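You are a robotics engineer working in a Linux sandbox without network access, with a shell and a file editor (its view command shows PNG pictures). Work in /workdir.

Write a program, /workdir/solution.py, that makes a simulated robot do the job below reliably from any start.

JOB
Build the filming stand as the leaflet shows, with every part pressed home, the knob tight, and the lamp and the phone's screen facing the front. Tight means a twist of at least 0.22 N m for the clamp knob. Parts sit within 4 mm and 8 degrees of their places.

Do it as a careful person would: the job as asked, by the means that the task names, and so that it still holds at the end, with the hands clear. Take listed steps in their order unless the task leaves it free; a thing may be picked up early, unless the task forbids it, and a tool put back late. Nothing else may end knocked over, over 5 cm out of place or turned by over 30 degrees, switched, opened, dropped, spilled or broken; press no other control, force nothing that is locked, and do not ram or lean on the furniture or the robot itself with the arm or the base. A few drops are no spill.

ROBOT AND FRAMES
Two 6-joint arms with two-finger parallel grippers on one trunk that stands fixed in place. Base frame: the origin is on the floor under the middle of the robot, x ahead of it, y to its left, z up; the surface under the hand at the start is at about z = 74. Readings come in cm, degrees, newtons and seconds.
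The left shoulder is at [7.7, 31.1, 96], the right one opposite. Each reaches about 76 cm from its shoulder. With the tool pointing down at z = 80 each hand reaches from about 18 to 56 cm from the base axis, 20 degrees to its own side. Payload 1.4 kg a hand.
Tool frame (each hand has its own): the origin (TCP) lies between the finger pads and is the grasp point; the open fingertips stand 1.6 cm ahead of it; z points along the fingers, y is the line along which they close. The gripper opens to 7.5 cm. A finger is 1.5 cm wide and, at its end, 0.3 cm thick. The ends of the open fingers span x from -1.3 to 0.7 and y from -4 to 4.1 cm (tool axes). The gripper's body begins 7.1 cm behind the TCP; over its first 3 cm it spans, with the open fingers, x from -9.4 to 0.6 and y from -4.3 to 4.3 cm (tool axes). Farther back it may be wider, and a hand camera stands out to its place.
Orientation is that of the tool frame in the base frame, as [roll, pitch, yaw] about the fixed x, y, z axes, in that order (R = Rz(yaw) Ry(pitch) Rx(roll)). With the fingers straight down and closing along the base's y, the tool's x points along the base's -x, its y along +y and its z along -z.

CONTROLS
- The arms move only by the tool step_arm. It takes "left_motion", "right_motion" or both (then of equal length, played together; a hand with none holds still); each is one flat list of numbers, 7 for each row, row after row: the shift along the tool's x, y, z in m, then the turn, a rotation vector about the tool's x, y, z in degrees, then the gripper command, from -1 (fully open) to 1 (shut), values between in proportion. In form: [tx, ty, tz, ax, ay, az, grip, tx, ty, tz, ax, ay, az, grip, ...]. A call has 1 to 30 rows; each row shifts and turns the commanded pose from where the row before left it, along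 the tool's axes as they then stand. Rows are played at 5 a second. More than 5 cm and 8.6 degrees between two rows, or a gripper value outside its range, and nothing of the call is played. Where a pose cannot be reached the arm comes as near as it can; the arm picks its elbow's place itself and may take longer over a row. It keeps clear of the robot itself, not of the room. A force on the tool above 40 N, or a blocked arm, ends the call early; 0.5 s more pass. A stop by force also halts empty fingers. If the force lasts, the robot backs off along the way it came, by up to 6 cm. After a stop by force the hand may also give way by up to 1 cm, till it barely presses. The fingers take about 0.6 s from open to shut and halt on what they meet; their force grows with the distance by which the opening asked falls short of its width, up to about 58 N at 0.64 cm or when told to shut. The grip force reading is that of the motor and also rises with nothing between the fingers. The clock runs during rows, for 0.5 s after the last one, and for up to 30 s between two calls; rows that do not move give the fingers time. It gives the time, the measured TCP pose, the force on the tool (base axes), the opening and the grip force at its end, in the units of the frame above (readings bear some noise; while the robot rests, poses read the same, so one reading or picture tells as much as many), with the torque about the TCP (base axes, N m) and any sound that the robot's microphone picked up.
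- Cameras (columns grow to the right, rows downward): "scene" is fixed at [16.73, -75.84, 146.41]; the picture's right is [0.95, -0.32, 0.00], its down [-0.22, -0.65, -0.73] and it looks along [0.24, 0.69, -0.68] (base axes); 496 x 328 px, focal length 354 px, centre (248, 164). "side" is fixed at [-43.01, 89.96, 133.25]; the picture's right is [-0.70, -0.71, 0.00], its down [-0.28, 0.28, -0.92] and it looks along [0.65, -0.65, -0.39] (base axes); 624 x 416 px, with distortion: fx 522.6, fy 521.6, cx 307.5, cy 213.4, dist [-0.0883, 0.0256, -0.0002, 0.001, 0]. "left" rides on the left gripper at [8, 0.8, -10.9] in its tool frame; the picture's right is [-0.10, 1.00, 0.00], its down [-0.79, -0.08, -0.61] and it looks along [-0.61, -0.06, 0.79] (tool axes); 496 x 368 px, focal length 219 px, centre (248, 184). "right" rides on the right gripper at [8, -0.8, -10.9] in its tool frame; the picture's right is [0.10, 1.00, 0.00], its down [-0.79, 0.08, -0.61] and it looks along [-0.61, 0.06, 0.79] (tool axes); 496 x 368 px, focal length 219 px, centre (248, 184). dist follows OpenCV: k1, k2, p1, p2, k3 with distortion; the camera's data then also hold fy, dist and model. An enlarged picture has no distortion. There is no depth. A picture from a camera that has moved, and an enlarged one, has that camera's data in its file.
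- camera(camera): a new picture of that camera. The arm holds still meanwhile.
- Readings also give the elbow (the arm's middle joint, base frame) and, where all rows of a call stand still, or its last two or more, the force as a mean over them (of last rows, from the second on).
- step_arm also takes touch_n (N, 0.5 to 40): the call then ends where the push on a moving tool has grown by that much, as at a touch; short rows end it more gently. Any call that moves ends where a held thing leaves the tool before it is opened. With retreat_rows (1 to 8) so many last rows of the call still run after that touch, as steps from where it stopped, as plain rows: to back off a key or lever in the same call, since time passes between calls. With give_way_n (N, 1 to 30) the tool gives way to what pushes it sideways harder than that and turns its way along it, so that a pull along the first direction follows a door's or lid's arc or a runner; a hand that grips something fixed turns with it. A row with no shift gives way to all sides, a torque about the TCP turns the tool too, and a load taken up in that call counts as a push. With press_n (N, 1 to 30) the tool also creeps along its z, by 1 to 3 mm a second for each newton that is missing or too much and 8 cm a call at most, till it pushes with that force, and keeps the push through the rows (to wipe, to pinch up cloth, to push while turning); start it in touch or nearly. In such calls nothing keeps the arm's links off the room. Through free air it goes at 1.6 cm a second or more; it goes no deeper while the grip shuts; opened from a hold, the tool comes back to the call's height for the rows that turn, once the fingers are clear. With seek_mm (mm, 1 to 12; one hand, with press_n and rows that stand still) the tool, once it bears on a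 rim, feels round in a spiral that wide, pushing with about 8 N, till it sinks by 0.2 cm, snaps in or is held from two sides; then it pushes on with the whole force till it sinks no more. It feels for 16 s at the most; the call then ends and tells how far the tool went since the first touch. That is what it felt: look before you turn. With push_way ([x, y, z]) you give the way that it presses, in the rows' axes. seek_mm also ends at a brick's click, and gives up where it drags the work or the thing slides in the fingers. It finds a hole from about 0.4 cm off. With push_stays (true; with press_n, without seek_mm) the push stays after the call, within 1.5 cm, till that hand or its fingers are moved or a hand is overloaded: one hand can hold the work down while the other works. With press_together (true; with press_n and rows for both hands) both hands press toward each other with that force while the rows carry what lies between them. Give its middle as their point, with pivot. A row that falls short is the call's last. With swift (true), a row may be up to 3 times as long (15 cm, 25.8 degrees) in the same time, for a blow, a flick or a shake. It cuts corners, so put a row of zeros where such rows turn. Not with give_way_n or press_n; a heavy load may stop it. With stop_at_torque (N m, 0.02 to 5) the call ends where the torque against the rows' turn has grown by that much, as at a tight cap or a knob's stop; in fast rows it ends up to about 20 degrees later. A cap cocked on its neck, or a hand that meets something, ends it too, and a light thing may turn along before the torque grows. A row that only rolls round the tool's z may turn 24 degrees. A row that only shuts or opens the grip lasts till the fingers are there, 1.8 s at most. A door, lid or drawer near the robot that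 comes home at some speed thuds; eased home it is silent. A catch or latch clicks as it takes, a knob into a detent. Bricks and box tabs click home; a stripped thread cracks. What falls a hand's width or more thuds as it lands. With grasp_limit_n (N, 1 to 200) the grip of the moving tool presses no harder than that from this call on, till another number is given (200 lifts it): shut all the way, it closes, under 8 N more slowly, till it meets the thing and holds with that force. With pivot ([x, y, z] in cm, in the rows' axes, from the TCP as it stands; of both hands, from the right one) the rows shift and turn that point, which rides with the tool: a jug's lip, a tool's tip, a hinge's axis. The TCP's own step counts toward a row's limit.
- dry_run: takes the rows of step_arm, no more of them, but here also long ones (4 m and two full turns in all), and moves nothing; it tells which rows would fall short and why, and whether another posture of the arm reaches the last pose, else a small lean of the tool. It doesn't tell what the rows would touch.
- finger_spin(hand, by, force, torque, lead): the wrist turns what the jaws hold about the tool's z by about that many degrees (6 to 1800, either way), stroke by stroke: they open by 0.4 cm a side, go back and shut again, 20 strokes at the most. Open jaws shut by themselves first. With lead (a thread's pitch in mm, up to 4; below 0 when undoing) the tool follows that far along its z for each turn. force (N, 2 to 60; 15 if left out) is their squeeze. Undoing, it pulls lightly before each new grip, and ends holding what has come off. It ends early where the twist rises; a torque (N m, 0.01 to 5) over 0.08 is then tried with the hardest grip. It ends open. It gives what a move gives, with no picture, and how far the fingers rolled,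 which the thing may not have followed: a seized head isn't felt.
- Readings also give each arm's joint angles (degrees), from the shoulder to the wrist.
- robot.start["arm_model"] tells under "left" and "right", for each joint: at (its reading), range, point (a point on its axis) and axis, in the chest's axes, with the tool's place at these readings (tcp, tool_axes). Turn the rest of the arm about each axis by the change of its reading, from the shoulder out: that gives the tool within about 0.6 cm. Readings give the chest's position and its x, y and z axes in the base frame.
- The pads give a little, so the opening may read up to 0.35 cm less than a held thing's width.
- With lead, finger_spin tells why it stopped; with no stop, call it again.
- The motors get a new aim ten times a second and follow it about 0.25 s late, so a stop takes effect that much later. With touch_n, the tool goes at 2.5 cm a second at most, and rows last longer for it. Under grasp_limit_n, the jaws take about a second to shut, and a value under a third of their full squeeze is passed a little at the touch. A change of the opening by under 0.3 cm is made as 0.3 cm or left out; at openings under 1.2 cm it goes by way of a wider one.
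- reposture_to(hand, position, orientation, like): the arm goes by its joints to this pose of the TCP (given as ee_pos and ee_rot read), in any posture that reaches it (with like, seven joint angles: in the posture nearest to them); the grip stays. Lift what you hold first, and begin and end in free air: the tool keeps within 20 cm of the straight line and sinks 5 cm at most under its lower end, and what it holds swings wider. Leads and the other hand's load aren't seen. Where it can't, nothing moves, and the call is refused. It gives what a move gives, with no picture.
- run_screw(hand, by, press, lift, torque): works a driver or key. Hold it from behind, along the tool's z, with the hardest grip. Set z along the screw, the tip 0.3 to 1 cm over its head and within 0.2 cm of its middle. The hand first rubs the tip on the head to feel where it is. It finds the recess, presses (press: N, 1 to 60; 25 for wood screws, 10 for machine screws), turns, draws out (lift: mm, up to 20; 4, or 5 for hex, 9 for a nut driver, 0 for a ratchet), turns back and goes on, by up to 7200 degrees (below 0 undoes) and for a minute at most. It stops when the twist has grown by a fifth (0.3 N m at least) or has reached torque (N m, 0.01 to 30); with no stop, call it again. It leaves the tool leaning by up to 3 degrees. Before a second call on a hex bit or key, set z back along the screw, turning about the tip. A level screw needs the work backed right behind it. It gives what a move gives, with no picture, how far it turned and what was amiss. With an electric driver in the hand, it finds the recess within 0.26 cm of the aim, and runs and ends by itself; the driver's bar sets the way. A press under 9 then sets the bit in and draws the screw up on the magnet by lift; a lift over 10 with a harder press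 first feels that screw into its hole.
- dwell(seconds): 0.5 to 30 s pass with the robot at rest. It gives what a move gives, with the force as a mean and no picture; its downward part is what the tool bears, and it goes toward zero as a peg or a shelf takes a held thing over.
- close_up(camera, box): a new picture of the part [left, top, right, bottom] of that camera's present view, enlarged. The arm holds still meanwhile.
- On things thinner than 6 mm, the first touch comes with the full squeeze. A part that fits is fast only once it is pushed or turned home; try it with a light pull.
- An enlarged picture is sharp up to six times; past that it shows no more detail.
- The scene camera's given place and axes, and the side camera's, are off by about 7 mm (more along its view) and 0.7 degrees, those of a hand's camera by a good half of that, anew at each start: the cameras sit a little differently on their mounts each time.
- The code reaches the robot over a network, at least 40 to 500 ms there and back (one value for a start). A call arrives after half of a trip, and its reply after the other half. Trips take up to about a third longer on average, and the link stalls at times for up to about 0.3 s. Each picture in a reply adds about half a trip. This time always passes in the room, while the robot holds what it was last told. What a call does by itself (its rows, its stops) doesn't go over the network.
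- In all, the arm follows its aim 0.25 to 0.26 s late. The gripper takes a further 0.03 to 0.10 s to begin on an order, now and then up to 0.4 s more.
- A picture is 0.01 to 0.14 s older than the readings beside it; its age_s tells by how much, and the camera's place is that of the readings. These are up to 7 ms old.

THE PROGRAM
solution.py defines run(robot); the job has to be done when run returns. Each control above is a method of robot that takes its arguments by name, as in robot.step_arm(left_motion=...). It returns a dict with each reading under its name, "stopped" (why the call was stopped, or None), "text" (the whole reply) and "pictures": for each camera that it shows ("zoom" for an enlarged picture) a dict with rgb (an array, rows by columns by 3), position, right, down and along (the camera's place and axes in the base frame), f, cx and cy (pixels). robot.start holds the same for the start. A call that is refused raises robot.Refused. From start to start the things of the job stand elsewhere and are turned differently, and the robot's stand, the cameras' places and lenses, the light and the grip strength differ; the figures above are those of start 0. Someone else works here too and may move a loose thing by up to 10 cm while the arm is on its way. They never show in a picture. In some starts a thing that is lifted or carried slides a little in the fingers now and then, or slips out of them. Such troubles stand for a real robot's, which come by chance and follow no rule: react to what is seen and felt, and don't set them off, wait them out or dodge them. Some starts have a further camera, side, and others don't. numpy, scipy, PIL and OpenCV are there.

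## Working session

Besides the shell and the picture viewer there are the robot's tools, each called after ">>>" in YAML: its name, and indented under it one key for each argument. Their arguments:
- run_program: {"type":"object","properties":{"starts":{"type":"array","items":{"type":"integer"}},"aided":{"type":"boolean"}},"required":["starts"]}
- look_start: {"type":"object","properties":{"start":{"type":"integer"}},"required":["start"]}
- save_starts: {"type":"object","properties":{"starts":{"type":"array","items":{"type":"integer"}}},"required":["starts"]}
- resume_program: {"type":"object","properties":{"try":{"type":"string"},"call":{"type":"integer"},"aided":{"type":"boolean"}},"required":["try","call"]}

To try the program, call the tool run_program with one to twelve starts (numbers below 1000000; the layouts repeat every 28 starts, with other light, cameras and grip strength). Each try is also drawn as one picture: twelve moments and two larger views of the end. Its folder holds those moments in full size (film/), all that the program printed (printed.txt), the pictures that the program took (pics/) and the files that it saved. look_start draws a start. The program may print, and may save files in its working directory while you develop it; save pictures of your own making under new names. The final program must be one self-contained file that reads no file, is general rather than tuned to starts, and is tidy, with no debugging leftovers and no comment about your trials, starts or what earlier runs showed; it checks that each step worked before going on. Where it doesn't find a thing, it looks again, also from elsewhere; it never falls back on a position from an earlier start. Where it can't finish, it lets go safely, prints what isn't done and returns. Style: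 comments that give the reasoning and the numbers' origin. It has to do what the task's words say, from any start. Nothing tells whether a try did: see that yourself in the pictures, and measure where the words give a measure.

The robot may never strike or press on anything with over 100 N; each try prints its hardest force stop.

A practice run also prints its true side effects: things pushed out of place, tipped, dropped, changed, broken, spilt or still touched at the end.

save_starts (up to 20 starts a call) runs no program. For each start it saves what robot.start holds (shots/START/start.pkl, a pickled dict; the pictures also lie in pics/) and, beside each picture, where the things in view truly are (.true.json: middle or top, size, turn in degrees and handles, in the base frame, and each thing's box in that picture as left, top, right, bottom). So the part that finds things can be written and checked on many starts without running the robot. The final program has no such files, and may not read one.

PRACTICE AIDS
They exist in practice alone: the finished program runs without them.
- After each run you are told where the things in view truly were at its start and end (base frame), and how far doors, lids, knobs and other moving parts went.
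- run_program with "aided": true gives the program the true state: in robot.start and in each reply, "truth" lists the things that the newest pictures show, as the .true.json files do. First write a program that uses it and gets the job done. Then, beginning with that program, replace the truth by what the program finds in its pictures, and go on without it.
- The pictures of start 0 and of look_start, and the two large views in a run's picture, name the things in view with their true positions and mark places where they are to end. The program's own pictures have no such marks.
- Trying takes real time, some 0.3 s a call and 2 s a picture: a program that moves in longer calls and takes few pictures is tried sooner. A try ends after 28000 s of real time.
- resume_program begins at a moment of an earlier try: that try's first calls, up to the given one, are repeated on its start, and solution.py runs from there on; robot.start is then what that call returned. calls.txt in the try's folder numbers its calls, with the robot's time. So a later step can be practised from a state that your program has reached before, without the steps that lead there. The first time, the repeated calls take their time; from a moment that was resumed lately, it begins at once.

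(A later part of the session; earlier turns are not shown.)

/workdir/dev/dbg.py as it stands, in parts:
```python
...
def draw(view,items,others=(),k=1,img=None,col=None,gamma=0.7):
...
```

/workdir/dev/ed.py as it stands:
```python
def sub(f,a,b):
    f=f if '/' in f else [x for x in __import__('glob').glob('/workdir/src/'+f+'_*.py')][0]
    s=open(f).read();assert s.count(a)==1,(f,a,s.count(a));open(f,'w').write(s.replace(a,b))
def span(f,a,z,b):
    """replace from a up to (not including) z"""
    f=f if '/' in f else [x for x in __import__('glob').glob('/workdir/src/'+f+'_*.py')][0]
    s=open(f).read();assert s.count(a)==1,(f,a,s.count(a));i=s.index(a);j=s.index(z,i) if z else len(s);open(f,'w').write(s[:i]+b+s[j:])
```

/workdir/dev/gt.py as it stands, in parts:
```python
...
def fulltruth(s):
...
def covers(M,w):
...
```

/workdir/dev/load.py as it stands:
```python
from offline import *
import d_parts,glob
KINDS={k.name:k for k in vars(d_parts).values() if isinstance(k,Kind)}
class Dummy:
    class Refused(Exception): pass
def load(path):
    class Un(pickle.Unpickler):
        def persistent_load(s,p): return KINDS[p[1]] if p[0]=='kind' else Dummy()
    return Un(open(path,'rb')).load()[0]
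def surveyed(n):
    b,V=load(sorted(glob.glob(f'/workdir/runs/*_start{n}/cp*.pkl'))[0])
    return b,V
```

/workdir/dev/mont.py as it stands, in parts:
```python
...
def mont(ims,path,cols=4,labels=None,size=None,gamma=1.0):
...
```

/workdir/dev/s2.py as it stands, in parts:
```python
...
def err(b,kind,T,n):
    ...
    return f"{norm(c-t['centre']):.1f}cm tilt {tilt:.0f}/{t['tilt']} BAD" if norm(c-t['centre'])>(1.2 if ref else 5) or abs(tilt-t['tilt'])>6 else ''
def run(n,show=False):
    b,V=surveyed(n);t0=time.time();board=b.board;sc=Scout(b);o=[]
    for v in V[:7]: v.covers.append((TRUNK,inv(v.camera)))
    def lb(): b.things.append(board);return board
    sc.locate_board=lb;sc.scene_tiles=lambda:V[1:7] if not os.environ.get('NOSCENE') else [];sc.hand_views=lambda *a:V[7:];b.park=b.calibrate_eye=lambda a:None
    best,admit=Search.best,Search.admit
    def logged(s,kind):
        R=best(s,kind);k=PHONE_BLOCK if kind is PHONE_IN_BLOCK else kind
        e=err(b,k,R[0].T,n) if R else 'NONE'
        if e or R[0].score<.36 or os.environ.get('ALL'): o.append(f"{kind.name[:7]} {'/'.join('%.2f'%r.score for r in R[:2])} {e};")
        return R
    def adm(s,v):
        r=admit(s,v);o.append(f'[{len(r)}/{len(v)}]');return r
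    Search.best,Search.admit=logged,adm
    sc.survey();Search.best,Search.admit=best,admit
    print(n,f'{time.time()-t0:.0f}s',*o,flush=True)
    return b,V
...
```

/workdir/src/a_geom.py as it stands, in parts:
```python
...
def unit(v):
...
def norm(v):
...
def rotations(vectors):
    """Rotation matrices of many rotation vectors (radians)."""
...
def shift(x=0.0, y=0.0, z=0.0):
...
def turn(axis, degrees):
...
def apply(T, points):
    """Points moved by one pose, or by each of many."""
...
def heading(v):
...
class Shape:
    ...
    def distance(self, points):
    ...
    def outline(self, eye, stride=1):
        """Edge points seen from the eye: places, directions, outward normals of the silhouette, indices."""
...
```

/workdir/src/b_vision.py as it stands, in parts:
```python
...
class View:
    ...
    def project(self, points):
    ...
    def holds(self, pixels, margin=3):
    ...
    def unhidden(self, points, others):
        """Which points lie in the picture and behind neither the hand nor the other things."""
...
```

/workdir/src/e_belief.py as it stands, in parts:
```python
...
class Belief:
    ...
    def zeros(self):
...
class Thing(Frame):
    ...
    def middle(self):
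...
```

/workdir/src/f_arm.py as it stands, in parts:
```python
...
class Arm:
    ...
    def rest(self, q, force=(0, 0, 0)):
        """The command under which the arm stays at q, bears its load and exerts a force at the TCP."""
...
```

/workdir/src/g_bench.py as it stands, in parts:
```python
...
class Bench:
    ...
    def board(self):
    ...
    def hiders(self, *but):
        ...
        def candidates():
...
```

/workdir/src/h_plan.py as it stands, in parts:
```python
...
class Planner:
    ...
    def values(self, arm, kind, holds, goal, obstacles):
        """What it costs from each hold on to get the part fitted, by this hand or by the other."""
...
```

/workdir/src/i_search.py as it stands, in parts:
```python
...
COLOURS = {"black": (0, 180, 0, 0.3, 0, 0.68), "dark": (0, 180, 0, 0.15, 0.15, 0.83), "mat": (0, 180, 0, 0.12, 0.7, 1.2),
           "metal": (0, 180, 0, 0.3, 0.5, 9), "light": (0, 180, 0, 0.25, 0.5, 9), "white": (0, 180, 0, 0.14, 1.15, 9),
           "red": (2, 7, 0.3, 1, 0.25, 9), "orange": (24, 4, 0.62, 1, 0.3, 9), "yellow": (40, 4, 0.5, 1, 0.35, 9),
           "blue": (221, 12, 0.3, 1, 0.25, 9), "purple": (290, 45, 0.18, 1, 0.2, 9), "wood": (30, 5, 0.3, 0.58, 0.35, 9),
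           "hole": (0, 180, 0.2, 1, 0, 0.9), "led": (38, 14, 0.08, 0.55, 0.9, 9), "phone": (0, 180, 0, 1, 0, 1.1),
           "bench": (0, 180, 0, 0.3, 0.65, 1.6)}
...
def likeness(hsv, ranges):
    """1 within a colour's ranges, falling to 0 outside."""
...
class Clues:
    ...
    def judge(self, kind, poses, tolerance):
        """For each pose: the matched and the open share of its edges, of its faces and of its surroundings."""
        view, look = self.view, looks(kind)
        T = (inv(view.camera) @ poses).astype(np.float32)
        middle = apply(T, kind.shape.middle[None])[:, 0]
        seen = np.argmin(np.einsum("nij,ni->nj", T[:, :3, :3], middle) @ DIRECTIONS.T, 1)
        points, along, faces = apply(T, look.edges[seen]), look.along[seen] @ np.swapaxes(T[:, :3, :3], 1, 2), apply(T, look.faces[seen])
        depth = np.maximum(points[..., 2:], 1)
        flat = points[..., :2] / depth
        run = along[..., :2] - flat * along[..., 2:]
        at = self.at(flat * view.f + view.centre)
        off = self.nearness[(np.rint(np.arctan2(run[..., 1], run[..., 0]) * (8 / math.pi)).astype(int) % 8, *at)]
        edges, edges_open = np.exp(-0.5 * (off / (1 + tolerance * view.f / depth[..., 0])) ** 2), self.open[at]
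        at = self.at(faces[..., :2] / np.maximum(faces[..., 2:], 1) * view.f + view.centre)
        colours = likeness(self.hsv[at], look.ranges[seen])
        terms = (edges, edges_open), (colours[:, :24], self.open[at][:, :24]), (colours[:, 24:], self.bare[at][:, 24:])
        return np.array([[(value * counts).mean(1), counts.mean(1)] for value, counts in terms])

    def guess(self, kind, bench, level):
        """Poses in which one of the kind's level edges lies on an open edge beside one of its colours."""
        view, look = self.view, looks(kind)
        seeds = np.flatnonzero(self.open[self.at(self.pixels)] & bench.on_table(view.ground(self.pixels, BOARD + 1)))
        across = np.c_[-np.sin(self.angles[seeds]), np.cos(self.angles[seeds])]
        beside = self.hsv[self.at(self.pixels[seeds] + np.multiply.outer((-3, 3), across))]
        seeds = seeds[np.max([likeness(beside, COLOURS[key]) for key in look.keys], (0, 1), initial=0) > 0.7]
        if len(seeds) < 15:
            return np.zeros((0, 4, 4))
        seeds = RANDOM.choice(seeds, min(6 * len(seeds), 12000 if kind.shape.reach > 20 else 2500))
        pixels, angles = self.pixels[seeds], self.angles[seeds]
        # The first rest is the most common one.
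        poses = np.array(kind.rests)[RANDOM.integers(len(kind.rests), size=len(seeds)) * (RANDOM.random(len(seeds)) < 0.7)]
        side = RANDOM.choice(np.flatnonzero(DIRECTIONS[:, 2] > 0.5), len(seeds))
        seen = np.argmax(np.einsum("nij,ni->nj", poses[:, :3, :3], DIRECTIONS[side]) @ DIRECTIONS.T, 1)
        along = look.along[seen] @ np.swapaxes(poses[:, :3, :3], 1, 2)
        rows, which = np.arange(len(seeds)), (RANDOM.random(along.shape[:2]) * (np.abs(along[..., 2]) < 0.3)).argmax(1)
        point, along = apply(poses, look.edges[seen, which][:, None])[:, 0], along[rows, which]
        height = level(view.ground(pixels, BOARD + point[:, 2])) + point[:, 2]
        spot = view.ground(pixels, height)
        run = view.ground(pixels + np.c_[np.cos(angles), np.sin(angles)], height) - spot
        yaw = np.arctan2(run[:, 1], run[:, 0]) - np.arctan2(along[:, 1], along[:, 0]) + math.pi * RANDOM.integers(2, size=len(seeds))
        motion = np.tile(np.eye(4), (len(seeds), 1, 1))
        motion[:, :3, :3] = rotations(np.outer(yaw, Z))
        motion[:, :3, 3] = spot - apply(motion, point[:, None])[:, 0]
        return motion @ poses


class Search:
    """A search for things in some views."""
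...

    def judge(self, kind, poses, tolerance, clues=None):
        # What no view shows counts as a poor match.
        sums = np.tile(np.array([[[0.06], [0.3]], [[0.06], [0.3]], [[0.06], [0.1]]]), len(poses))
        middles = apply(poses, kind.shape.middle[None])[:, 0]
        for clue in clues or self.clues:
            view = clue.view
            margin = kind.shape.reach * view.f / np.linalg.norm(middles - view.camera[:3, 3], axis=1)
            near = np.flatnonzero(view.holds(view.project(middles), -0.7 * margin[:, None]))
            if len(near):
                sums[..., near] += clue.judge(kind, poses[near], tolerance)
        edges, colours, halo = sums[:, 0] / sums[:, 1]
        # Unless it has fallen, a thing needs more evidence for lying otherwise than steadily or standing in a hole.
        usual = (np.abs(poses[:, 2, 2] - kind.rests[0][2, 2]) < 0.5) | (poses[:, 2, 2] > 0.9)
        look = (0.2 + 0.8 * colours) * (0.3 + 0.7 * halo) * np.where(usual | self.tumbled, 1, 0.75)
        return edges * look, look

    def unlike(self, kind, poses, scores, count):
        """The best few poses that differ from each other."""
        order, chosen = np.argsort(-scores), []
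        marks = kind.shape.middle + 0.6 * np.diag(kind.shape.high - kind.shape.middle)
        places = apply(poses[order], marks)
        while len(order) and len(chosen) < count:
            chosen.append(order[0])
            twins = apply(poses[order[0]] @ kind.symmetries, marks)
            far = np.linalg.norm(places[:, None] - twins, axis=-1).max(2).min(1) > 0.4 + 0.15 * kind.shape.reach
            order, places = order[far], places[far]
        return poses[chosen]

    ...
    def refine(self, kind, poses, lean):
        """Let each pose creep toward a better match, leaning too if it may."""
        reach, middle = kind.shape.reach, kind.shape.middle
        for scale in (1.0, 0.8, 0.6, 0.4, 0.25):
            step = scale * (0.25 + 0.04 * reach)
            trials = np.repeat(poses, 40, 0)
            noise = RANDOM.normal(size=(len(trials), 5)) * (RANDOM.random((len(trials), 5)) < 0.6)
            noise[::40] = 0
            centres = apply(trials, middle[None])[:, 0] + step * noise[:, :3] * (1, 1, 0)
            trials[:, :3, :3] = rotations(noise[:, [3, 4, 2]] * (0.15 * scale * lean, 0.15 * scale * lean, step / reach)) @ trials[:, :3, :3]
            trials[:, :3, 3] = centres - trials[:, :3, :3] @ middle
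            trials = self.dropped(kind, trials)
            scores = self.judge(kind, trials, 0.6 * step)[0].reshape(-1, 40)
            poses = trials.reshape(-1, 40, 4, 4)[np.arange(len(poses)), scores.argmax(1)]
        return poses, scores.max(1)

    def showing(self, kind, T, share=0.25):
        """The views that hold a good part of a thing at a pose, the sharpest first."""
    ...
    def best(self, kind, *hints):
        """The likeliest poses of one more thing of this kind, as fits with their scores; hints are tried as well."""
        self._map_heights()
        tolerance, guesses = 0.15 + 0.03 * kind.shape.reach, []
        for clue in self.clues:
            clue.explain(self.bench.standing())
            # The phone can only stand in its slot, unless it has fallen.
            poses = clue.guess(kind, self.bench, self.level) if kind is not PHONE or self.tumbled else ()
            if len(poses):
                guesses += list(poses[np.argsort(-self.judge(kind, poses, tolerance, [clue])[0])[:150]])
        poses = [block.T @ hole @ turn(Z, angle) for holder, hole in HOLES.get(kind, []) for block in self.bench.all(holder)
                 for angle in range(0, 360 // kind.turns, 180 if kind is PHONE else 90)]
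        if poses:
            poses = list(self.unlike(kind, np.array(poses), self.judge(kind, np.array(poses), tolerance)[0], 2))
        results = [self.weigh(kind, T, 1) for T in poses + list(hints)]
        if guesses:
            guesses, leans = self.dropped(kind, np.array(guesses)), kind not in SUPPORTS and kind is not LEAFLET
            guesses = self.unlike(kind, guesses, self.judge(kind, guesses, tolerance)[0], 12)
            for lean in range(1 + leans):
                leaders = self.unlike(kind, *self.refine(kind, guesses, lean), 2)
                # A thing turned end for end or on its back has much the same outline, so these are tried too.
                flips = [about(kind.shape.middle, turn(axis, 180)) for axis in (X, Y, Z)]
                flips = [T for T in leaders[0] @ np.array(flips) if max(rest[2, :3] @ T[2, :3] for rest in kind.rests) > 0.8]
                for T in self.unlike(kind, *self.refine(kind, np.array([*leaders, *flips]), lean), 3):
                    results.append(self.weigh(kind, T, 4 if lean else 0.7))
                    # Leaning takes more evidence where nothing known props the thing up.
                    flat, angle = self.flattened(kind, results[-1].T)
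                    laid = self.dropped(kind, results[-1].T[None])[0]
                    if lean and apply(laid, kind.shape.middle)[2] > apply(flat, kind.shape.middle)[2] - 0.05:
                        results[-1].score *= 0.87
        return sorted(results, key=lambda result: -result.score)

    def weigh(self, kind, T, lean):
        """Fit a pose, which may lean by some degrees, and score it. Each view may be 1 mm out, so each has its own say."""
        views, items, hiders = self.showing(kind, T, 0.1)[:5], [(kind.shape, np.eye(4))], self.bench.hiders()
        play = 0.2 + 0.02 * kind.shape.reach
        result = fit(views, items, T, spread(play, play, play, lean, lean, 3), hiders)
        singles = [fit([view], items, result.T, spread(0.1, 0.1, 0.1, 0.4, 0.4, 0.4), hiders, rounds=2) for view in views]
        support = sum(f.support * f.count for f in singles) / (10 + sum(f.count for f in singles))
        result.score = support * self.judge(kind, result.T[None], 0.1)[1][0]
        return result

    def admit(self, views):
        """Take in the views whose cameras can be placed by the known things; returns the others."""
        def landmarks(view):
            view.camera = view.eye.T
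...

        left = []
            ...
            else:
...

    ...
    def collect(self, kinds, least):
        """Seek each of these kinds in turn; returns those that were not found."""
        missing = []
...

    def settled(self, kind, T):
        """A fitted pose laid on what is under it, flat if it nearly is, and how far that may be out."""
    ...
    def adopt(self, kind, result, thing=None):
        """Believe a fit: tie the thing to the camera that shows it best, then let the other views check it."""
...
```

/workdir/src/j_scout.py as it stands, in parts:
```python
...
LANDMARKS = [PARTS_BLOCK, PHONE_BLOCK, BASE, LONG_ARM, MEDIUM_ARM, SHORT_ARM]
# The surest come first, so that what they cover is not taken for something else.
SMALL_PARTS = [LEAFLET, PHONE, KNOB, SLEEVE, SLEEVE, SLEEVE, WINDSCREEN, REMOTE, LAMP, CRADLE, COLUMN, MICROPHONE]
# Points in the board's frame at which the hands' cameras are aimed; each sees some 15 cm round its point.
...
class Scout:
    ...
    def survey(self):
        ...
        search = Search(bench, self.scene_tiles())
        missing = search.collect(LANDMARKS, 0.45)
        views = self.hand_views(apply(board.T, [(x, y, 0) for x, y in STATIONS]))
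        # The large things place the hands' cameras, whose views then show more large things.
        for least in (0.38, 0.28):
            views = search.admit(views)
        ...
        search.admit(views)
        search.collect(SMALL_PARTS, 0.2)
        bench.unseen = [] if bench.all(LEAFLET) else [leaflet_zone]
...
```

```bash
cd /workdir && cat > /tmp/c.py <<'EOF'
from s2 import *
ims=[]
for n,kinds in ((50,(LAMP,CRADLE,COLUMN)),(54,(LAMP,)),(59,(REMOTE,CRADLE))):
    b,V=run(n)
    for k in kinds:
        tr=[t for t in fulltruth(n%28) if NAMES[t['name']] is k][0]
        for c in (np.array(tr['centre']),b.all(k)[0].middle):
            for v in V: v.camera=v.eye.T
            vs=sorted([v for v in V[1:] if v.holds(v.project(c),30)],key=lambda v:-v.f/norm(v.camera[:3,3]-c))
            v=vs[0] if vs else V[0];im=draw(v,[(t.kind.shape,t.T) for t in b.things if t.kind is not WORK_BOARD]);r=int(11*v.f/norm(v.camera[:3,3]-c))
            ims.append(cv2.getRectSubPix(im,(2*r,2*r),tuple(map(float,v.project(c)))))
mont(ims,'v/a.png',6,size=(260,260))
EOF
./py /tmp/c.py >/dev/null
```

```text
(no output)
```

View /workdir/v/a.png

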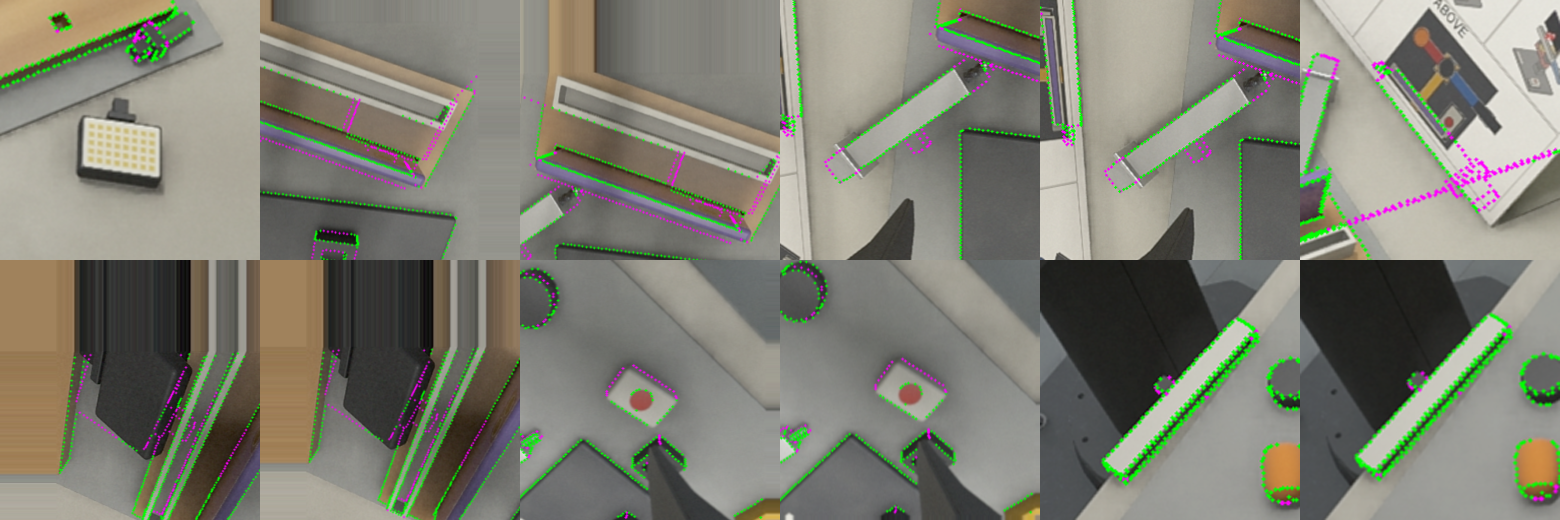

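```bash
cd /workdir && cat > /tmp/e.py <<'EOF'
from ed import *
span('i','''        """Seek each of these kinds in turn''','''    def settled(''','''        """Seek these kinds, believing the best fit first, so that no weak one covers another thing. Returns the rest."""
        kinds, found = list(kinds), {}
        while kinds:
            for kind in kinds:
                if kind not in found:
                    found[kind] = self.best(PHONE_IN_BLOCK if kind is PHONE_BLOCK else kind)
            kind = max(kinds, key=lambda k: found[k][0].score if found[k] else 0)
            if not found[kind] or found[kind][0].score < least:
                break
            kinds.remove(kind)
            thing = self.adopt(kind, found.pop(kind)[0])
            found = {k: fits for k, fits in found.items()
                     if not fits or thing.kind.body.distance(apply(inv(thing.T) @ fits[0].T, k.probes)).min() > 0.3}
        return kinds

''')
sub('i','''        # The first rest is the most common one.
        poses = np.array(kind.rests)[RANDOM.integers(len(kind.rests), size=len(seeds)) * (RANDOM.random(len(seeds)) < 0.7)]
''','''        # The first rest is the most common one. Now and then a small thing leans on another.
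        poses = np.array(kind.rests)[RANDOM.integers(len(kind.rests), size=len(seeds)) * (RANDOM.random(len(seeds)) < 0.7)]
        leans = RANDOM.uniform(-0.6, 0.6, len(seeds)) * (RANDOM.random(len(seeds)) < 0.25) * (kind.shape.reach < 8.5)
        poses[:, :3] = rotations(leans[:, None] * np.eye(3)[RANDOM.integers(2, size=len(seeds))]) @ poses[:, :3]
        poses[:, 2, 3] -= apply(poses, kind.body.corners)[..., 2].min(1)
''')
sub('i',"12000 if kind.shape.reach > 20 else 2500","12000 if kind.shape.reach > 20 else 3500")
sub('j','''SMALL_PARTS = [LEAFLET, PHONE,''','''SMALL_PARTS = [PHONE,''')
sub('j','''# The surest come first, so that what they cover is not taken for something else.
''','')
sub('j','''        search.collect(SMALL_PARTS, 0.2)''','''        # The leaflet comes first, because it has pictures of the parts on it.
        search.collect([LEAFLET], 0.2)
        search.collect(SMALL_PARTS, 0.2)''')
sub('dev/s2.py','''    def logged(s,kind):
        R=best(s,kind);k=PHONE_BLOCK if kind is PHONE_IN_BLOCK else kind
        e=''','''    last={};adopt=Search.adopt
    def remember(s,kind): last[kind]=best(s,kind);return last[kind]
    def logged(s,k,r):
        kind=PHONE_IN_BLOCK if k is PHONE_BLOCK else k;R=last[kind]
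        if k is LEAFLET: T=inv(board.T)@r.T;o.append(f'L {T[:2,3].round()} {heading(T[:,0]):.0f} {r.score:.2f};')
        e=''')
sub('dev/s2.py',"        return R\n","        return adopt(s,k,r)\n")
sub('dev/s2.py',"Search.best,Search.admit=logged,adm","Search.best,Search.admit,Search.adopt=remember,adm,logged")
sub('dev/s2.py',"Search.best,Search.admit=best,admit\n","Search.best,Search.admit,Search.adopt=best,admit,adopt\n    o+=['NO '+k.name for k in set(j_scout.LANDMARKS+j_scout.SMALL_PARTS+[LEAFLET]) if len(b.all(k))<1+2*(k is SLEEVE)]\n")
EOF
./py /tmp/e.py; ./s2
```

```text
41 18s [0/8] [0/0] [0/0] L [ 4. 25.] 6 50; phone 29/22;
42 16s [0/8] [0/0] [0/0] L [ 5. 27.] 5 47;
43 15s [0/6] [0/0] [0/0] L [ 1. 25.] -1 43;
45 20s [0/7] [0/0] [0/0] cradle 54/52 30.9cm tilt 93/0 BAD; NO leaflet
47 25s [2/8] [0/2] long ar 36/31 1.9cm tilt 3/0 BAD; short a 33/28 2.1cm tilt 16/0 BAD; medium  32/23 2.1cm tilt 6/0 BAD; [0/0] L [-1. 31.] 179 30; leaflet 30/05; lamp 64/57 1.3cm tilt 92/91 BAD; sleeve 49/42 2.0cm tilt 2/0 BAD; cradle 41/39 0.7cm tilt 108/90 BAD; shutter 41/39 1.4cm tilt 19/0 BAD; sleeve 38/33 2.0cm tilt 2/0 BAD; sleeve 36/35 75.2cm tilt 88/0 BAD;
49 18s [0/5] [0/0] [0/0] L [ 9. 26.] 175 30; leaflet 30/12; sleeve 58/55 0.2cm tilt 9/0 BAD;
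50 19s [0/7] [0/0] [0/0] L [18. 21.] -90 38; cradle 51/50 14.7cm tilt 88/0 BAD; column 39/33 15.1cm tilt 94/90 BAD; lamp 29/28 38.8cm tilt 88/91 BAD; phone 21/17;
52 18s [0/8] [0/0] [0/0] phone 35/35; windscr 24/19; NO leaflet
54 22s [0/8] [0/0] [0/0] L [ 7. 26.] 2 47; lamp 34/33; windscr 34/30;
56 20s [0/8] [0/0] [0/0] L [ 6. 23.] 0 51;
59 20s [0/4] [0/0] [0/0] L [-6. 26.] 1 46; cradle 56/47 29.1cm tilt 70/90 BAD; sleeve 55/49 0.5cm tilt 14/0 BAD; lamp 45/44 2.0cm tilt 87/99 BAD; phone 31/29;
62 16s medium  48/43 1.0cm tilt 16/0 BAD; [0/4] [0/0] [0/0] L [-4. 27.] -178 37; cradle 55/50 0.4cm tilt 6/0 BAD;
```

```bash
cd /workdir && cat > /tmp/e.py <<'EOF'
from ed import *
sub('i','''        view, look = self.view, looks(kind)
        seeds = np.flatnonzero(self.open''','''        view, look = self.view, looks(kind)
        if kind is LEAFLET:
            # It is full of edges; but it stands behind the board and faces the robot.
            return np.array([bench.board.T @ shift(x, y) @ turn(Z, yaw) @ kind.rests[0]
                             for x, y, yaw in RANDOM.uniform((-25, 24, -15), (25, 44, 15), (2500, 3))])
        seeds = np.flatnonzero(self.open''')
sub('i',"if max(rest[2, :3] @ T[2, :3] for rest in kind.rests) > 0.8]","\n                         if kind is not LEAFLET and max(rest[2, :3] @ T[2, :3] for rest in kind.rests) > 0.8]")
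sub('i',"np.array(flips) \n","np.array(flips)\n")
EOF
./py /tmp/e.py; cat > dev/s3.py <<'EOF'
"""terms of the true pose"""
from s2 import *
def terms(n,kinds):
    b,V=surveyed(n);board=b.board;sc=Scout(b)
    for v in V[:7]: v.covers.append((TRUNK,inv(v.camera)))
    def lb(): b.things.append(board);return board
    sc.locate_board=lb;sc.scene_tiles=lambda:V[1:7];sc.hand_views=lambda *a:V[7:];b.park=b.calibrate_eye=lambda a:None
    col=Search.collect;S=[]
    def c(s,k,l):
        if k is j_scout.SMALL_PARTS: S.append(s);col(s,[PHONE],.2);return
        return col(s,k,l)
    Search.collect=c;sc.survey();Search.collect=col;S=S[0]
    tr=fulltruth(n%28);off=(b.all(PARTS_BLOCK)[0].middle-[t for t in tr if t['name']=='parts block'][0]['centre'])*[1,1,0];ims=[]
    for k in kinds:
        t=[t for t in tr if NAMES[t['name']] is k][0];R=S.best(k)
        r=max((S.weigh(k,shift(*off)@T,2) for T in candidates(t)),key=lambda r:r.score)
        for tag,r in (('true',r),('best',R[0])):
            sums=sum(c.judge(k,r.T[None],.1)[...,0] for c in S.clues)
            print(n,k.name,tag,'%.2f sup %.2f'%(r.score,r.support),'edge/col/halo',sums[:,0]/(sums[:,1]+1e-6),'open',sums[:,1],err(b,k,r.T,n))
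            c=apply(r.T,k.shape.middle)
            for v in (S.showing(k,r.T)*3)[:3]:
                im=draw(v,[(k.shape,r.T)],b.hiders());s=int((k.shape.reach+1)*v.f/norm(v.camera[:3,3]-c))
                ims.append(cv2.getRectSubPix(im,(2*s,2*s),tuple(map(float,v.project(c)))))
    return ims
if __name__=='__main__':
    ims=[]
    for a in sys.argv[1:]:
        n,*k=a.split(',');ims+=terms(int(n),[globals()[x] for x in k])
    mont(ims,'v/a.png',6,size=(250,250))
EOF
./py dev/s3.py 50,CRADLE,COLUMN,LAMP 59,CRADLE 45,CRADLE
```

```text
50 cradle true 0.62 sup 0.78 edge/col/halo [0.91 0.98 1.  ] open [4.43 4.79 0.06] 
50 cradle best 0.62 sup 0.78 edge/col/halo [0.9  0.98 1.  ] open [4.43 4.79 0.06] 
50 column true 0.61 sup 0.72 edge/col/halo [0.88 1.   0.95] open [1.95 2.29 1.69] 
50 column best 0.61 sup 0.72 edge/col/halo [0.88 1.   0.95] open [1.95 2.29 1.69] 
50 lamp true 0.33 sup 0.68 edge/col/halo [0.93 0.48 0.92] open [2.43 2.12 2.44] 
50 lamp best 0.34 sup 0.67 edge/col/halo [0.93 0.5  0.92] open [2.43 2.12 2.44] 
59 cradle true 0.48 sup 0.71 edge/col/halo [0.89 1.   0.59] open [2.59 2.75 1.81] 
59 cradle best 0.52 sup 0.58 edge/col/halo [0.75 0.96 0.88] open [4.14 4.08 4.12] 27.4cm tilt 103/90 BAD
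45 cradle true 0.36 sup 0.78 edge/col/halo [0.68 0.37 1.  ] open [1.3  1.   1.44] 
45 cradle best 0.44 sup 0.51 edge/col/halo [0.67 0.95 0.9 ] open [1.73 2.21 2.81] 26.3cm tilt 93/0 BAD
```

View /workdir/v/a.png

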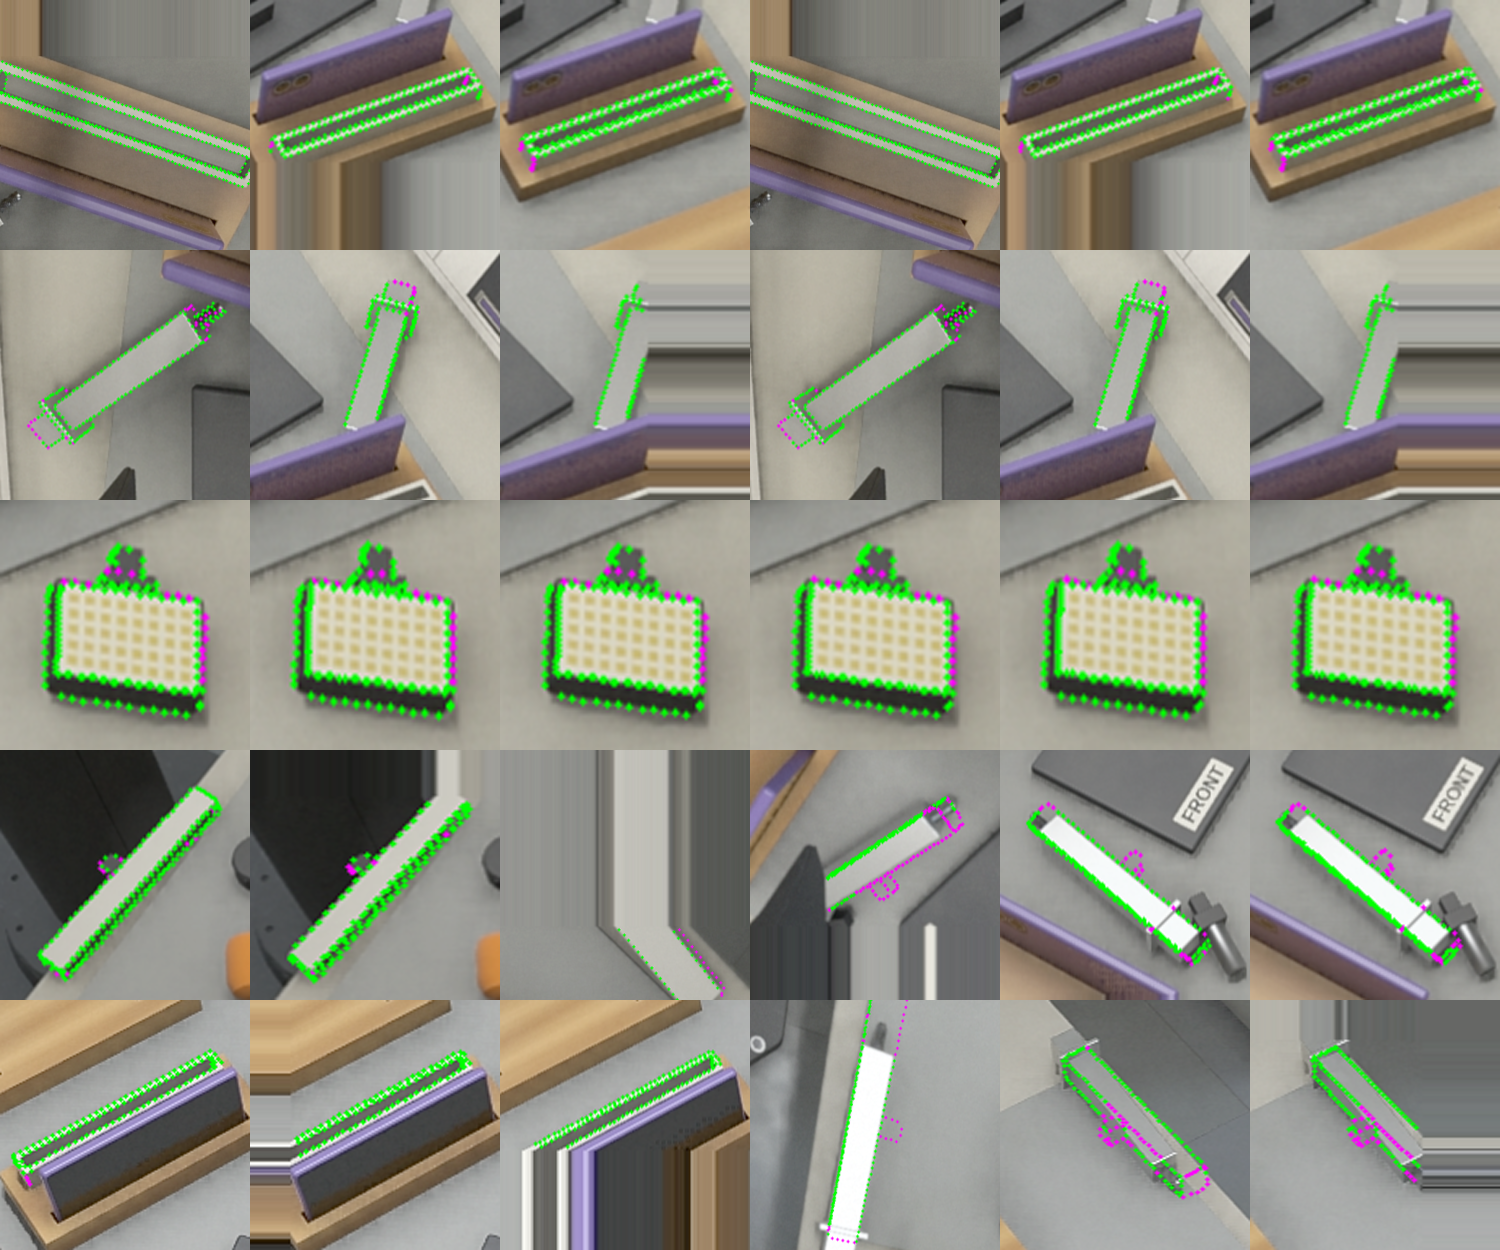

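```bash
cd /workdir && cat > /tmp/e.py <<'EOF'
from ed import *
sub('i','"light": (0, 180, 0, 0.25, 0.5, 9)','"light": (0, 180, 0, 0.28, 0.35, 9)')
sub('i','"led": (38, 14, 0.08, 0.55, 0.9, 9)','"led": (0, 180, 0, 0.55, 1.0, 9)')
EOF
./py /tmp/e.py; cat > dev/s4.py <<'EOF'
from s2 import *
rows=[];w=Search.weigh
def weigh(s,k,T,lean):
    r=w(s,k,T,lean)
    if k not in (LEAFLET,) and len(s.clues)>6:
        sums=sum(c.judge(k,r.T[None],.1)[...,0] for c in s.clues)+np.array([[0.06,0.3],[0.06,0.3],[0.06,0.1]])
        e=err(s.bench,PHONE_BLOCK if k is PHONE_IN_BLOCK else k,r.T,N);d=float(e.split('cm')[0]) if e else 0
        rows.append((N,k.name,d if e else -1,r.score/s.judge(k,r.T[None],.1)[1][0],*(sums[:,0]/sums[:,1]),sums[0,1],r.score))
    return r
Search.weigh=weigh
for N in map(int,sys.argv[1:]): run(N)
pickle.dump(rows,open(f'/tmp/rows{sys.argv[1]}.pkl','wb'))
EOF
(./py dev/s4.py 41 42 43 45 49 & ./py dev/s4.py 50 52 54 56 59 62; wait) | sed 's/\[[0-9]\/[0-9]\]//g; s/ 0\.\([0-9][0-9]\)/ \1/g'
cat > /tmp/c.py <<'EOF'
import pickle,numpy as np
np.set_printoptions(precision=2,suppress=True,linewidth=200)
R=pickle.load(open('/tmp/rows41.pkl','rb'))+pickle.load(open('/tmp/rows50.pkl','rb'))
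good={}
for r in R:
    if r[2]<0 and r[3]>good.get(r[:2],(0,)*4)[3]: good[r[:2]]=r
G=list(good.values());B=[r for r in R if r[2]>3]
F=lambda L:np.array([r[3:7] for r in L])
for k in sorted({r[1] for r in G}):
    g=F([r for r in G if r[1]==k]);b=[r for r in B if r[1]==k];b=F(sorted(b,key=lambda r:-r[-1])[:8])
    print(k[:10].ljust(10),'good min',g.min(0),'med',np.median(g,0),'| worst bad',b.mean(0) if len(b) else '',len(b))
from scipy.optimize import minimize
X=np.log(np.r_[F(G),F(B)]*[1,1,.8,.7]+[.01,.01,.2,.3]);y=np.r_[np.ones(len(G)),-np.ones(len(B))]
w=minimize(lambda w:np.log1p(np.exp(-y*(X@w[:4]+w[4]))).sum()+.02*w[:4]@w[:4],np.zeros(5)).x;print(w,((X@w[:4]+w[4])*y<0).sum(),len(G),len(B))
EOF
./py /tmp/c.py
```

```text
41 21s    L [ 4. 25.] 6 50; shutter 49/0.38 0.1cm tilt 8/0 BAD; phone 33/0.22 ;
50 22s    L [-0. 25.] 3 42; column 44/0.38 10.8cm tilt 93/90 BAD; phone 29/0.14 ;
42 19s    L [ 5. 27.] 5 48;
52 20s    L [ 8. 24.] 8 37; phone 35/0.32 ; windscr 20/0.19 ;
43 17s    L [-0. 25.] 0 34; leaflet 34/0.32 ;
54 21s    L [ 7. 26.] 2 46; shutter 54/0.44 0.1cm tilt 13/0 BAD; lamp 34/0.27 14.1cm tilt 88/64 BAD; windscr 33/0.30 ;
45 20s    L [ 6. 27.] -8 53; cradle 40/0.40 1.4cm tilt 89/0 BAD;
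56 20s    L [ 6. 23.] -0 51;
49 16s medium  50/0.43 0.2cm tilt 6/0 BAD;    L [10. 26.] -5 41; shutter 39/0.38 0.4cm tilt 21/0 BAD;
59 21s long ar 50/0.44 0.5cm tilt 9/0 BAD;    L [-6. 26.] 1 46; cradle 59/0.53 39.8cm tilt 94/90 BAD; lamp 45/0.44 2.0cm tilt 87/99 BAD; shutter 36/0.32 0.4cm tilt 17/0 BAD; phone 31/0.29 ;
62 17s    L [-3. 27.] 2 42; sleeve 52/0.49 0.9cm tilt 10/0 BAD;
clamp knob good min [0.7  0.89 0.93 0.98] med [0.74 0.92 0.94 0.99] | worst bad [0.46 0.6  0.92 0.98] 8
column     good min [0.5  0.68 0.85 0.78] med [0.61 0.77 0.92 0.94] | worst bad [0.51 0.64 0.89 0.94] 8
cradle     good min [0.68 0.74 0.4  0.56] med [0.73 0.87 0.92 0.89] | worst bad [0.6  0.66 0.89 0.93] 8
lamp       good min [0.59 0.76 0.8  0.8 ] med [0.69 0.78 0.91 0.87] | worst bad [0.45 0.37 0.76 0.9 ] 8
medium arm good min [0.59 0.69 0.63 0.9 ] med [0.62 0.75 0.69 0.92] | worst bad  0
microphone good min [0.5  0.62 0.82 0.81] med [0.65 0.74 0.88 0.94] | worst bad [0.37 0.55 0.8  0.84] 8
phone      good min [0.57 0.66 0.07 0.73] med [0.69 0.77 0.47 0.95] | worst bad  0
phone in i good min [0.65 0.8  0.49 0.87] med [0.71 0.89 0.55 0.96] | worst bad  0
short arm  good min [0.66 0.74 0.81 0.79] med [0.66 0.74 0.81 0.79] | worst bad  0
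shutter re good min [0.49 0.81 0.62 0.8 ] med [0.62 0.87 0.71 0.98] | worst bad [0.59 0.67 0.83 0.91] 8
sleeve     good min [0.71 0.76 0.91 0.82] med [0.74 0.82 0.94 0.9 ] | worst bad [0.4  0.54 0.85 0.79] 8
windscreen good min [0.41 0.58 0.49 0.67] med [0.53 0.78 0.79 0.98] | worst bad  0
[ 5.64 13.75 -2.1  -1.39  7.62] 13 105 167
```

```bash
cd /workdir && cat > /tmp/e.py <<'EOF'
from ed import *
sub('i','''        result.score = support * self.judge(kind, result.T[None], 0.1)[1][0]
''','''        # Colour has already picked the candidates; between them, edges tell best.
        (edges,), (look,) = self.judge(kind, result.T[None], 0.1, True)
        result.score = support * edges ** 2 * math.sqrt(look) * self.odds(kind, result.T[None])[0]
''')
span('i','''    def judge(self, kind, poses, tolerance, clues=None):''','''    def unlike(''','''    def odds(self, kind, poses):
        """Unless it has fallen, a thing needs more evidence for lying otherwise than steadily or standing in a hole."""
        return np.where((np.abs(poses[:, 2, 2] - kind.rests[0][2, 2]) < 0.5) | (poses[:, 2, 2] > 0.9) | self.tumbled, 1, 0.7)

    def matches(self, kind, poses, tolerance, clues=None):
        """For each pose: how well its edges match, and how well its colours do. What no view shows matches poorly."""
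        sums = np.tile(np.array([[[0.06], [0.3]], [[0.06], [0.3]], [[0.06], [0.1]]]), len(poses))
        middles = apply(poses, kind.shape.middle[None])[:, 0]
        for clue in clues or self.clues:
            view = clue.view
            margin = kind.shape.reach * view.f / np.linalg.norm(middles - view.camera[:3, 3], axis=1)
            near = np.flatnonzero(view.holds(view.project(middles), -0.7 * margin[:, None]))
            if len(near):
                sums[..., near] += clue.judge(kind, poses[near], tolerance)
        edges, colours, halo = sums[:, 0] / sums[:, 1]
        return edges, (0.2 + 0.8 * colours) * (0.3 + 0.7 * halo)

    def judge(self, kind, poses, tolerance, clues=None):
        return np.prod(self.matches(kind, poses, tolerance, clues), 0) * self.odds(kind, poses)

''')
sub('i',"self.judge(kind, result.T[None], 0.1, True)","self.matches(kind, result.T[None], 0.1)")
sub('i',"0.6 * step)[0].reshape","0.6 * step).reshape")
sub('i',"tolerance, [clue])[0])","tolerance, [clue]))")
sub('i',"np.array(poses), tolerance)[0], 2)","np.array(poses), tolerance), 2)")
sub('i',"guesses, tolerance)[0], 12)","guesses, tolerance), 12)")
sub('i',"score *= 0.87","score *= 0.72")
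sub('j',"collect(LANDMARKS, 0.45)","collect(LANDMARKS, 0.33)")
sub('j',"(0.38, 0.28)","(0.25, 0.15)")
sub('j',"[LEAFLET], 0.2)","[LEAFLET], 0.1)")
sub('j',"SMALL_PARTS, 0.2)","SMALL_PARTS, 0.12)")
sub('dev/s2.py',"R[0].score<.36","R[0].score<.25")
sub('dev/s2.py',"if k is LEAFLET: T=inv(board.T)@r.T;o.append(f'L {T[:2,3].round()} {heading(T[:,0]):.0f} {r.score:.2f};')","if k is PHONE: T=inv(b.all(PHONE_BLOCK)[0].T)@r.T;o.append(f'P {heading(T[:,0]):.0f} {r.score:.2f}/{R[1].score:.2f};')")
EOF
./py /tmp/e.py; ./s2 | sed 's/\[0\/[0-9]\]//g'
```

```text
41 22s    P -91 19/18; phone 19/18;
42 19s    P -90 41/30;
43 17s    P -89 33/28;
45 21s phone i 38/29 2.0cm tilt 1/0 BAD;    P -91 40/24;
47 29s   base 17/03; medium  16/10 1.3cm tilt 5/0 BAD;  leaflet 21/07; microph 50/36 1.2cm tilt 95/95 BAD; lamp 38/28 1.2cm tilt 92/91 BAD; P 89 24/24; phone 24/24; clamp k 24/18; shutter 23/19 33.2cm tilt 51/0 BAD; sleeve 22/15 1.8cm tilt 2/0 BAD; cradle 16/14 3.3cm tilt 104/90 BAD; sleeve 15/12 1.8cm tilt 1/0 BAD; sleeve 13/06 75.2cm tilt 92/0 BAD; NO short arm NO long arm NO windscreen
49 19s    shutter 37/25 0.4cm tilt 11/0 BAD; P 90 27/25; windscr 23/18; microph 21/15; column 18/18;
50 22s base 43/11 1.3cm tilt 0/0 BAD;    column 20/13 10.9cm tilt 93/90 BAD; P -90 13/11; phone 13/11;
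52 19s    P -90 28/22; windscr 12/08;
54 22s    P 90 28/25;
56 20s    P -90 27/18;
59 21s phone i 48/09 1.5cm tilt 1/0 BAD; [1/4]  long ar 25/21; medium  20/14;  P 90 30/21; cradle 28/23 27.0cm tilt 71/90 BAD; lamp 24/24 0.2cm tilt 93/99 BAD; sleeve 23/17; shutter 21/19; microph 17/12; NO column
62 18s long ar 37/30 1.3cm tilt 1/0 BAD;    P 90 29/26;
```

```bash
cd /workdir && cat > /tmp/e.py <<'EOF'
from ed import *
sub('i','''        singles = [fit(''','''        if kind is PHONE and self.facing(result.T) < 0:
            result.T = result.T @ turn(Z, 180)
        singles = [fit(''')
sub('i','''    def admit(''','''    def facing(self, T):
        """The phone's two sides have one outline. Above 0, the views show its back purple or its screen not."""
        evidence = 0.0
        for clue, side in itertools.product(self.clues, (1, -1)):
            points = apply(T, [(x, 0.45 * side, z) for x in range(-6, 7, 2) for z in (3.5, 5, 6)])
            squarely = max(0, side * T[:3, 1] @ unit(clue.view.camera[:3, 3] - points[10]) - 0.15)
            purple = likeness(clue.hsv[clue.at(clue.view.project(points))], COLOURS["purple"])
            evidence += side * squarely * np.mean((purple - 0.4) * clue.view.unhidden(points, self.bench.hiders(*self.bench.all(PHONE))))
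        return evidence

    def admit(''')
sub('i',"for angle in range(0, 360 // kind.turns, 180 if kind is PHONE else 90)]","for angle in range(0, 90 if kind is PHONE else 360 // kind.turns, 90)]")
sub('dev/s2.py',"{r.score:.2f}/{R[1].score:.2f};')","{r.score:.2f} f {s.facing(r.T):.2f} '+str(np.array([copy_with(s,c).facing(r.T) for c in s.clues if copy_with(s,c).facing(r.T)])))")
sub('dev/s2.py',"def run(","def copy_with(s,c):\n    import copy;s=copy.copy(s);s.clues=[c];return s\ndef run(")
EOF
./py /tmp/e.py; ./s2 | grep -o "^[0-9]* \|P [^]]*]" | paste - - 
```

```text
41 	42 
P -90 30 f 92 [0.26 26 27 12 0.   01]	43 
P -90 24 f 71 [0.26 26 13 06]	45 
P -89 38 f 56 [0.16 15 09 16 0.  ]	47 
P -91 26 f 35 [0.1  0.1  07 0.1 ]	49 
P -90 27 f 40 [0.13 13 01 14]	50 
52 	P -90 20 f 54 [0.13 19 01 0.2  01 0.  ]
54 	P -90 32 f 52 [ 13  11  14  14 -0.  ]
56 	P -89 18 f 69 [0.19 19 19 11 0.  ]
59 	P -90 27 f 09 [-0.01 -0.    04  06]
62 	P -90 31 f 28 [0.07 09 12]
```

```bash
cd /workdir && sed -i 's/S.append(s);col(s,\[PHONE\],.2);return/S.append(s);PHONE in kinds or col(s,[PHONE],.1);return/; s/\/s.judge(k,r.T\[None\],.1)\[1\]\[0\]//' dev/s3.py && ./py dev/s3.py 41,PHONE 50,PHONE
```

```text
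41 phone true 0.25 sup 0.71 edge/col/halo [0.79 0.37 0.88] open [3.8  1.96 1.31] 
41 phone best 0.11 sup 0.48 edge/col/halo [0.53 0.75 0.9 ] open [2.82 2.17 1.06] 
50 phone true 0.13 sup 0.59 edge/col/halo [0.72 0.07 0.88] open [4.   1.87 1.19] 
50 phone best 0.07 sup 0.46 edge/col/halo [0.47 0.6  0.9 ] open [3.23 1.83 1.12] 
```

View /workdir/v/a.png

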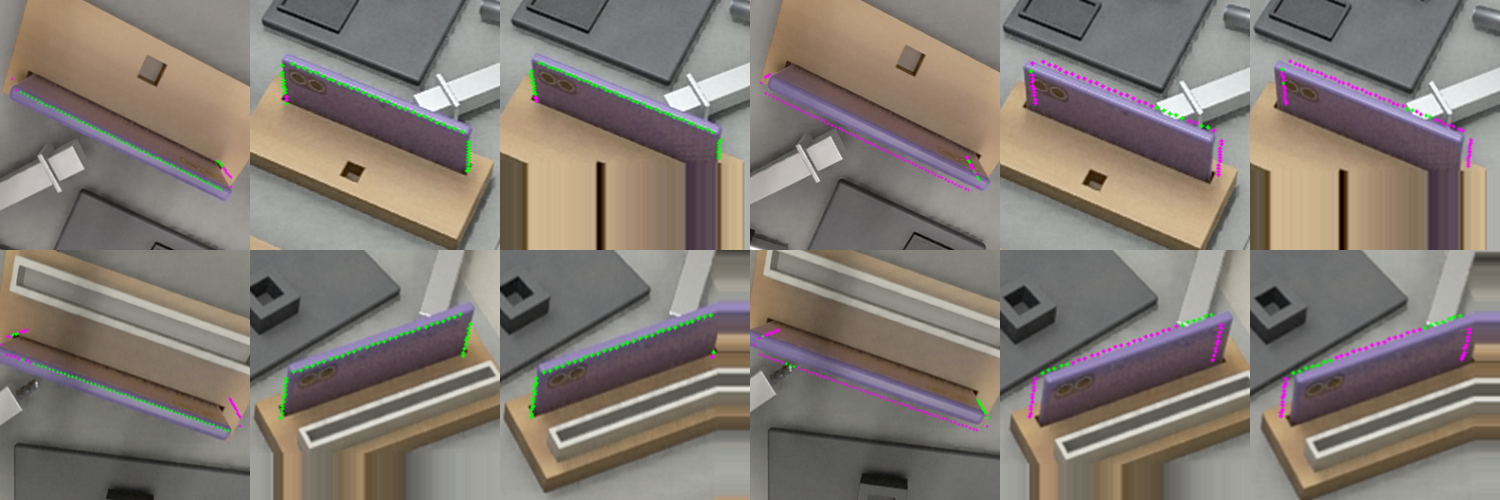

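```bash
cd /workdir && grep -n "PHONE" dev/s3.py; cat > /tmp/c.py <<'EOF'
from s2 import *
w=Search.weigh
def weigh(s,k,T,lean):
    r=w(s,k,T,lean)
    if k is PHONE: print(r.score,r.support,s.matches(k,r.T[None],.1),s.facing(r.T),(inv(s.bench.all(PHONE_BLOCK)[0].T)@r.T)[:3,3],len(s.bench.all(PHONE)),[t.name for t in s.bench.things][-3:])
    return r
Search.weigh=weigh
run(41);run(50)
EOF
./py /tmp/c.py
```

```text
10:        if k is j_scout.SMALL_PARTS: S.append(s);PHONE in kinds or col(s,[PHONE],.1);return
0.10689109154335279 0.4819579837036062 (array([0.5]), array([0.68])) 0.6558176785119154 [-2.39  0.51  0.48] 0 ['medium arm', 'long arm', 'leaflet']
41 24s [0/8] [0/0] [0/0] lamp 0.24/0.23 ; NO phone
0.06677876047295192 0.4597753835310171 (array([0.43]), array([0.59])) 0.5365739704000007 [-2.33  0.08  0.26] 0 ['long arm', 'short arm', 'leaflet']
50 21s base 0.43/0.11 1.3cm tilt 0/0 BAD; [0/7] [0/0] [0/0] column 0.21/0.19 11.0cm tilt 93/90 BAD; NO phone
```

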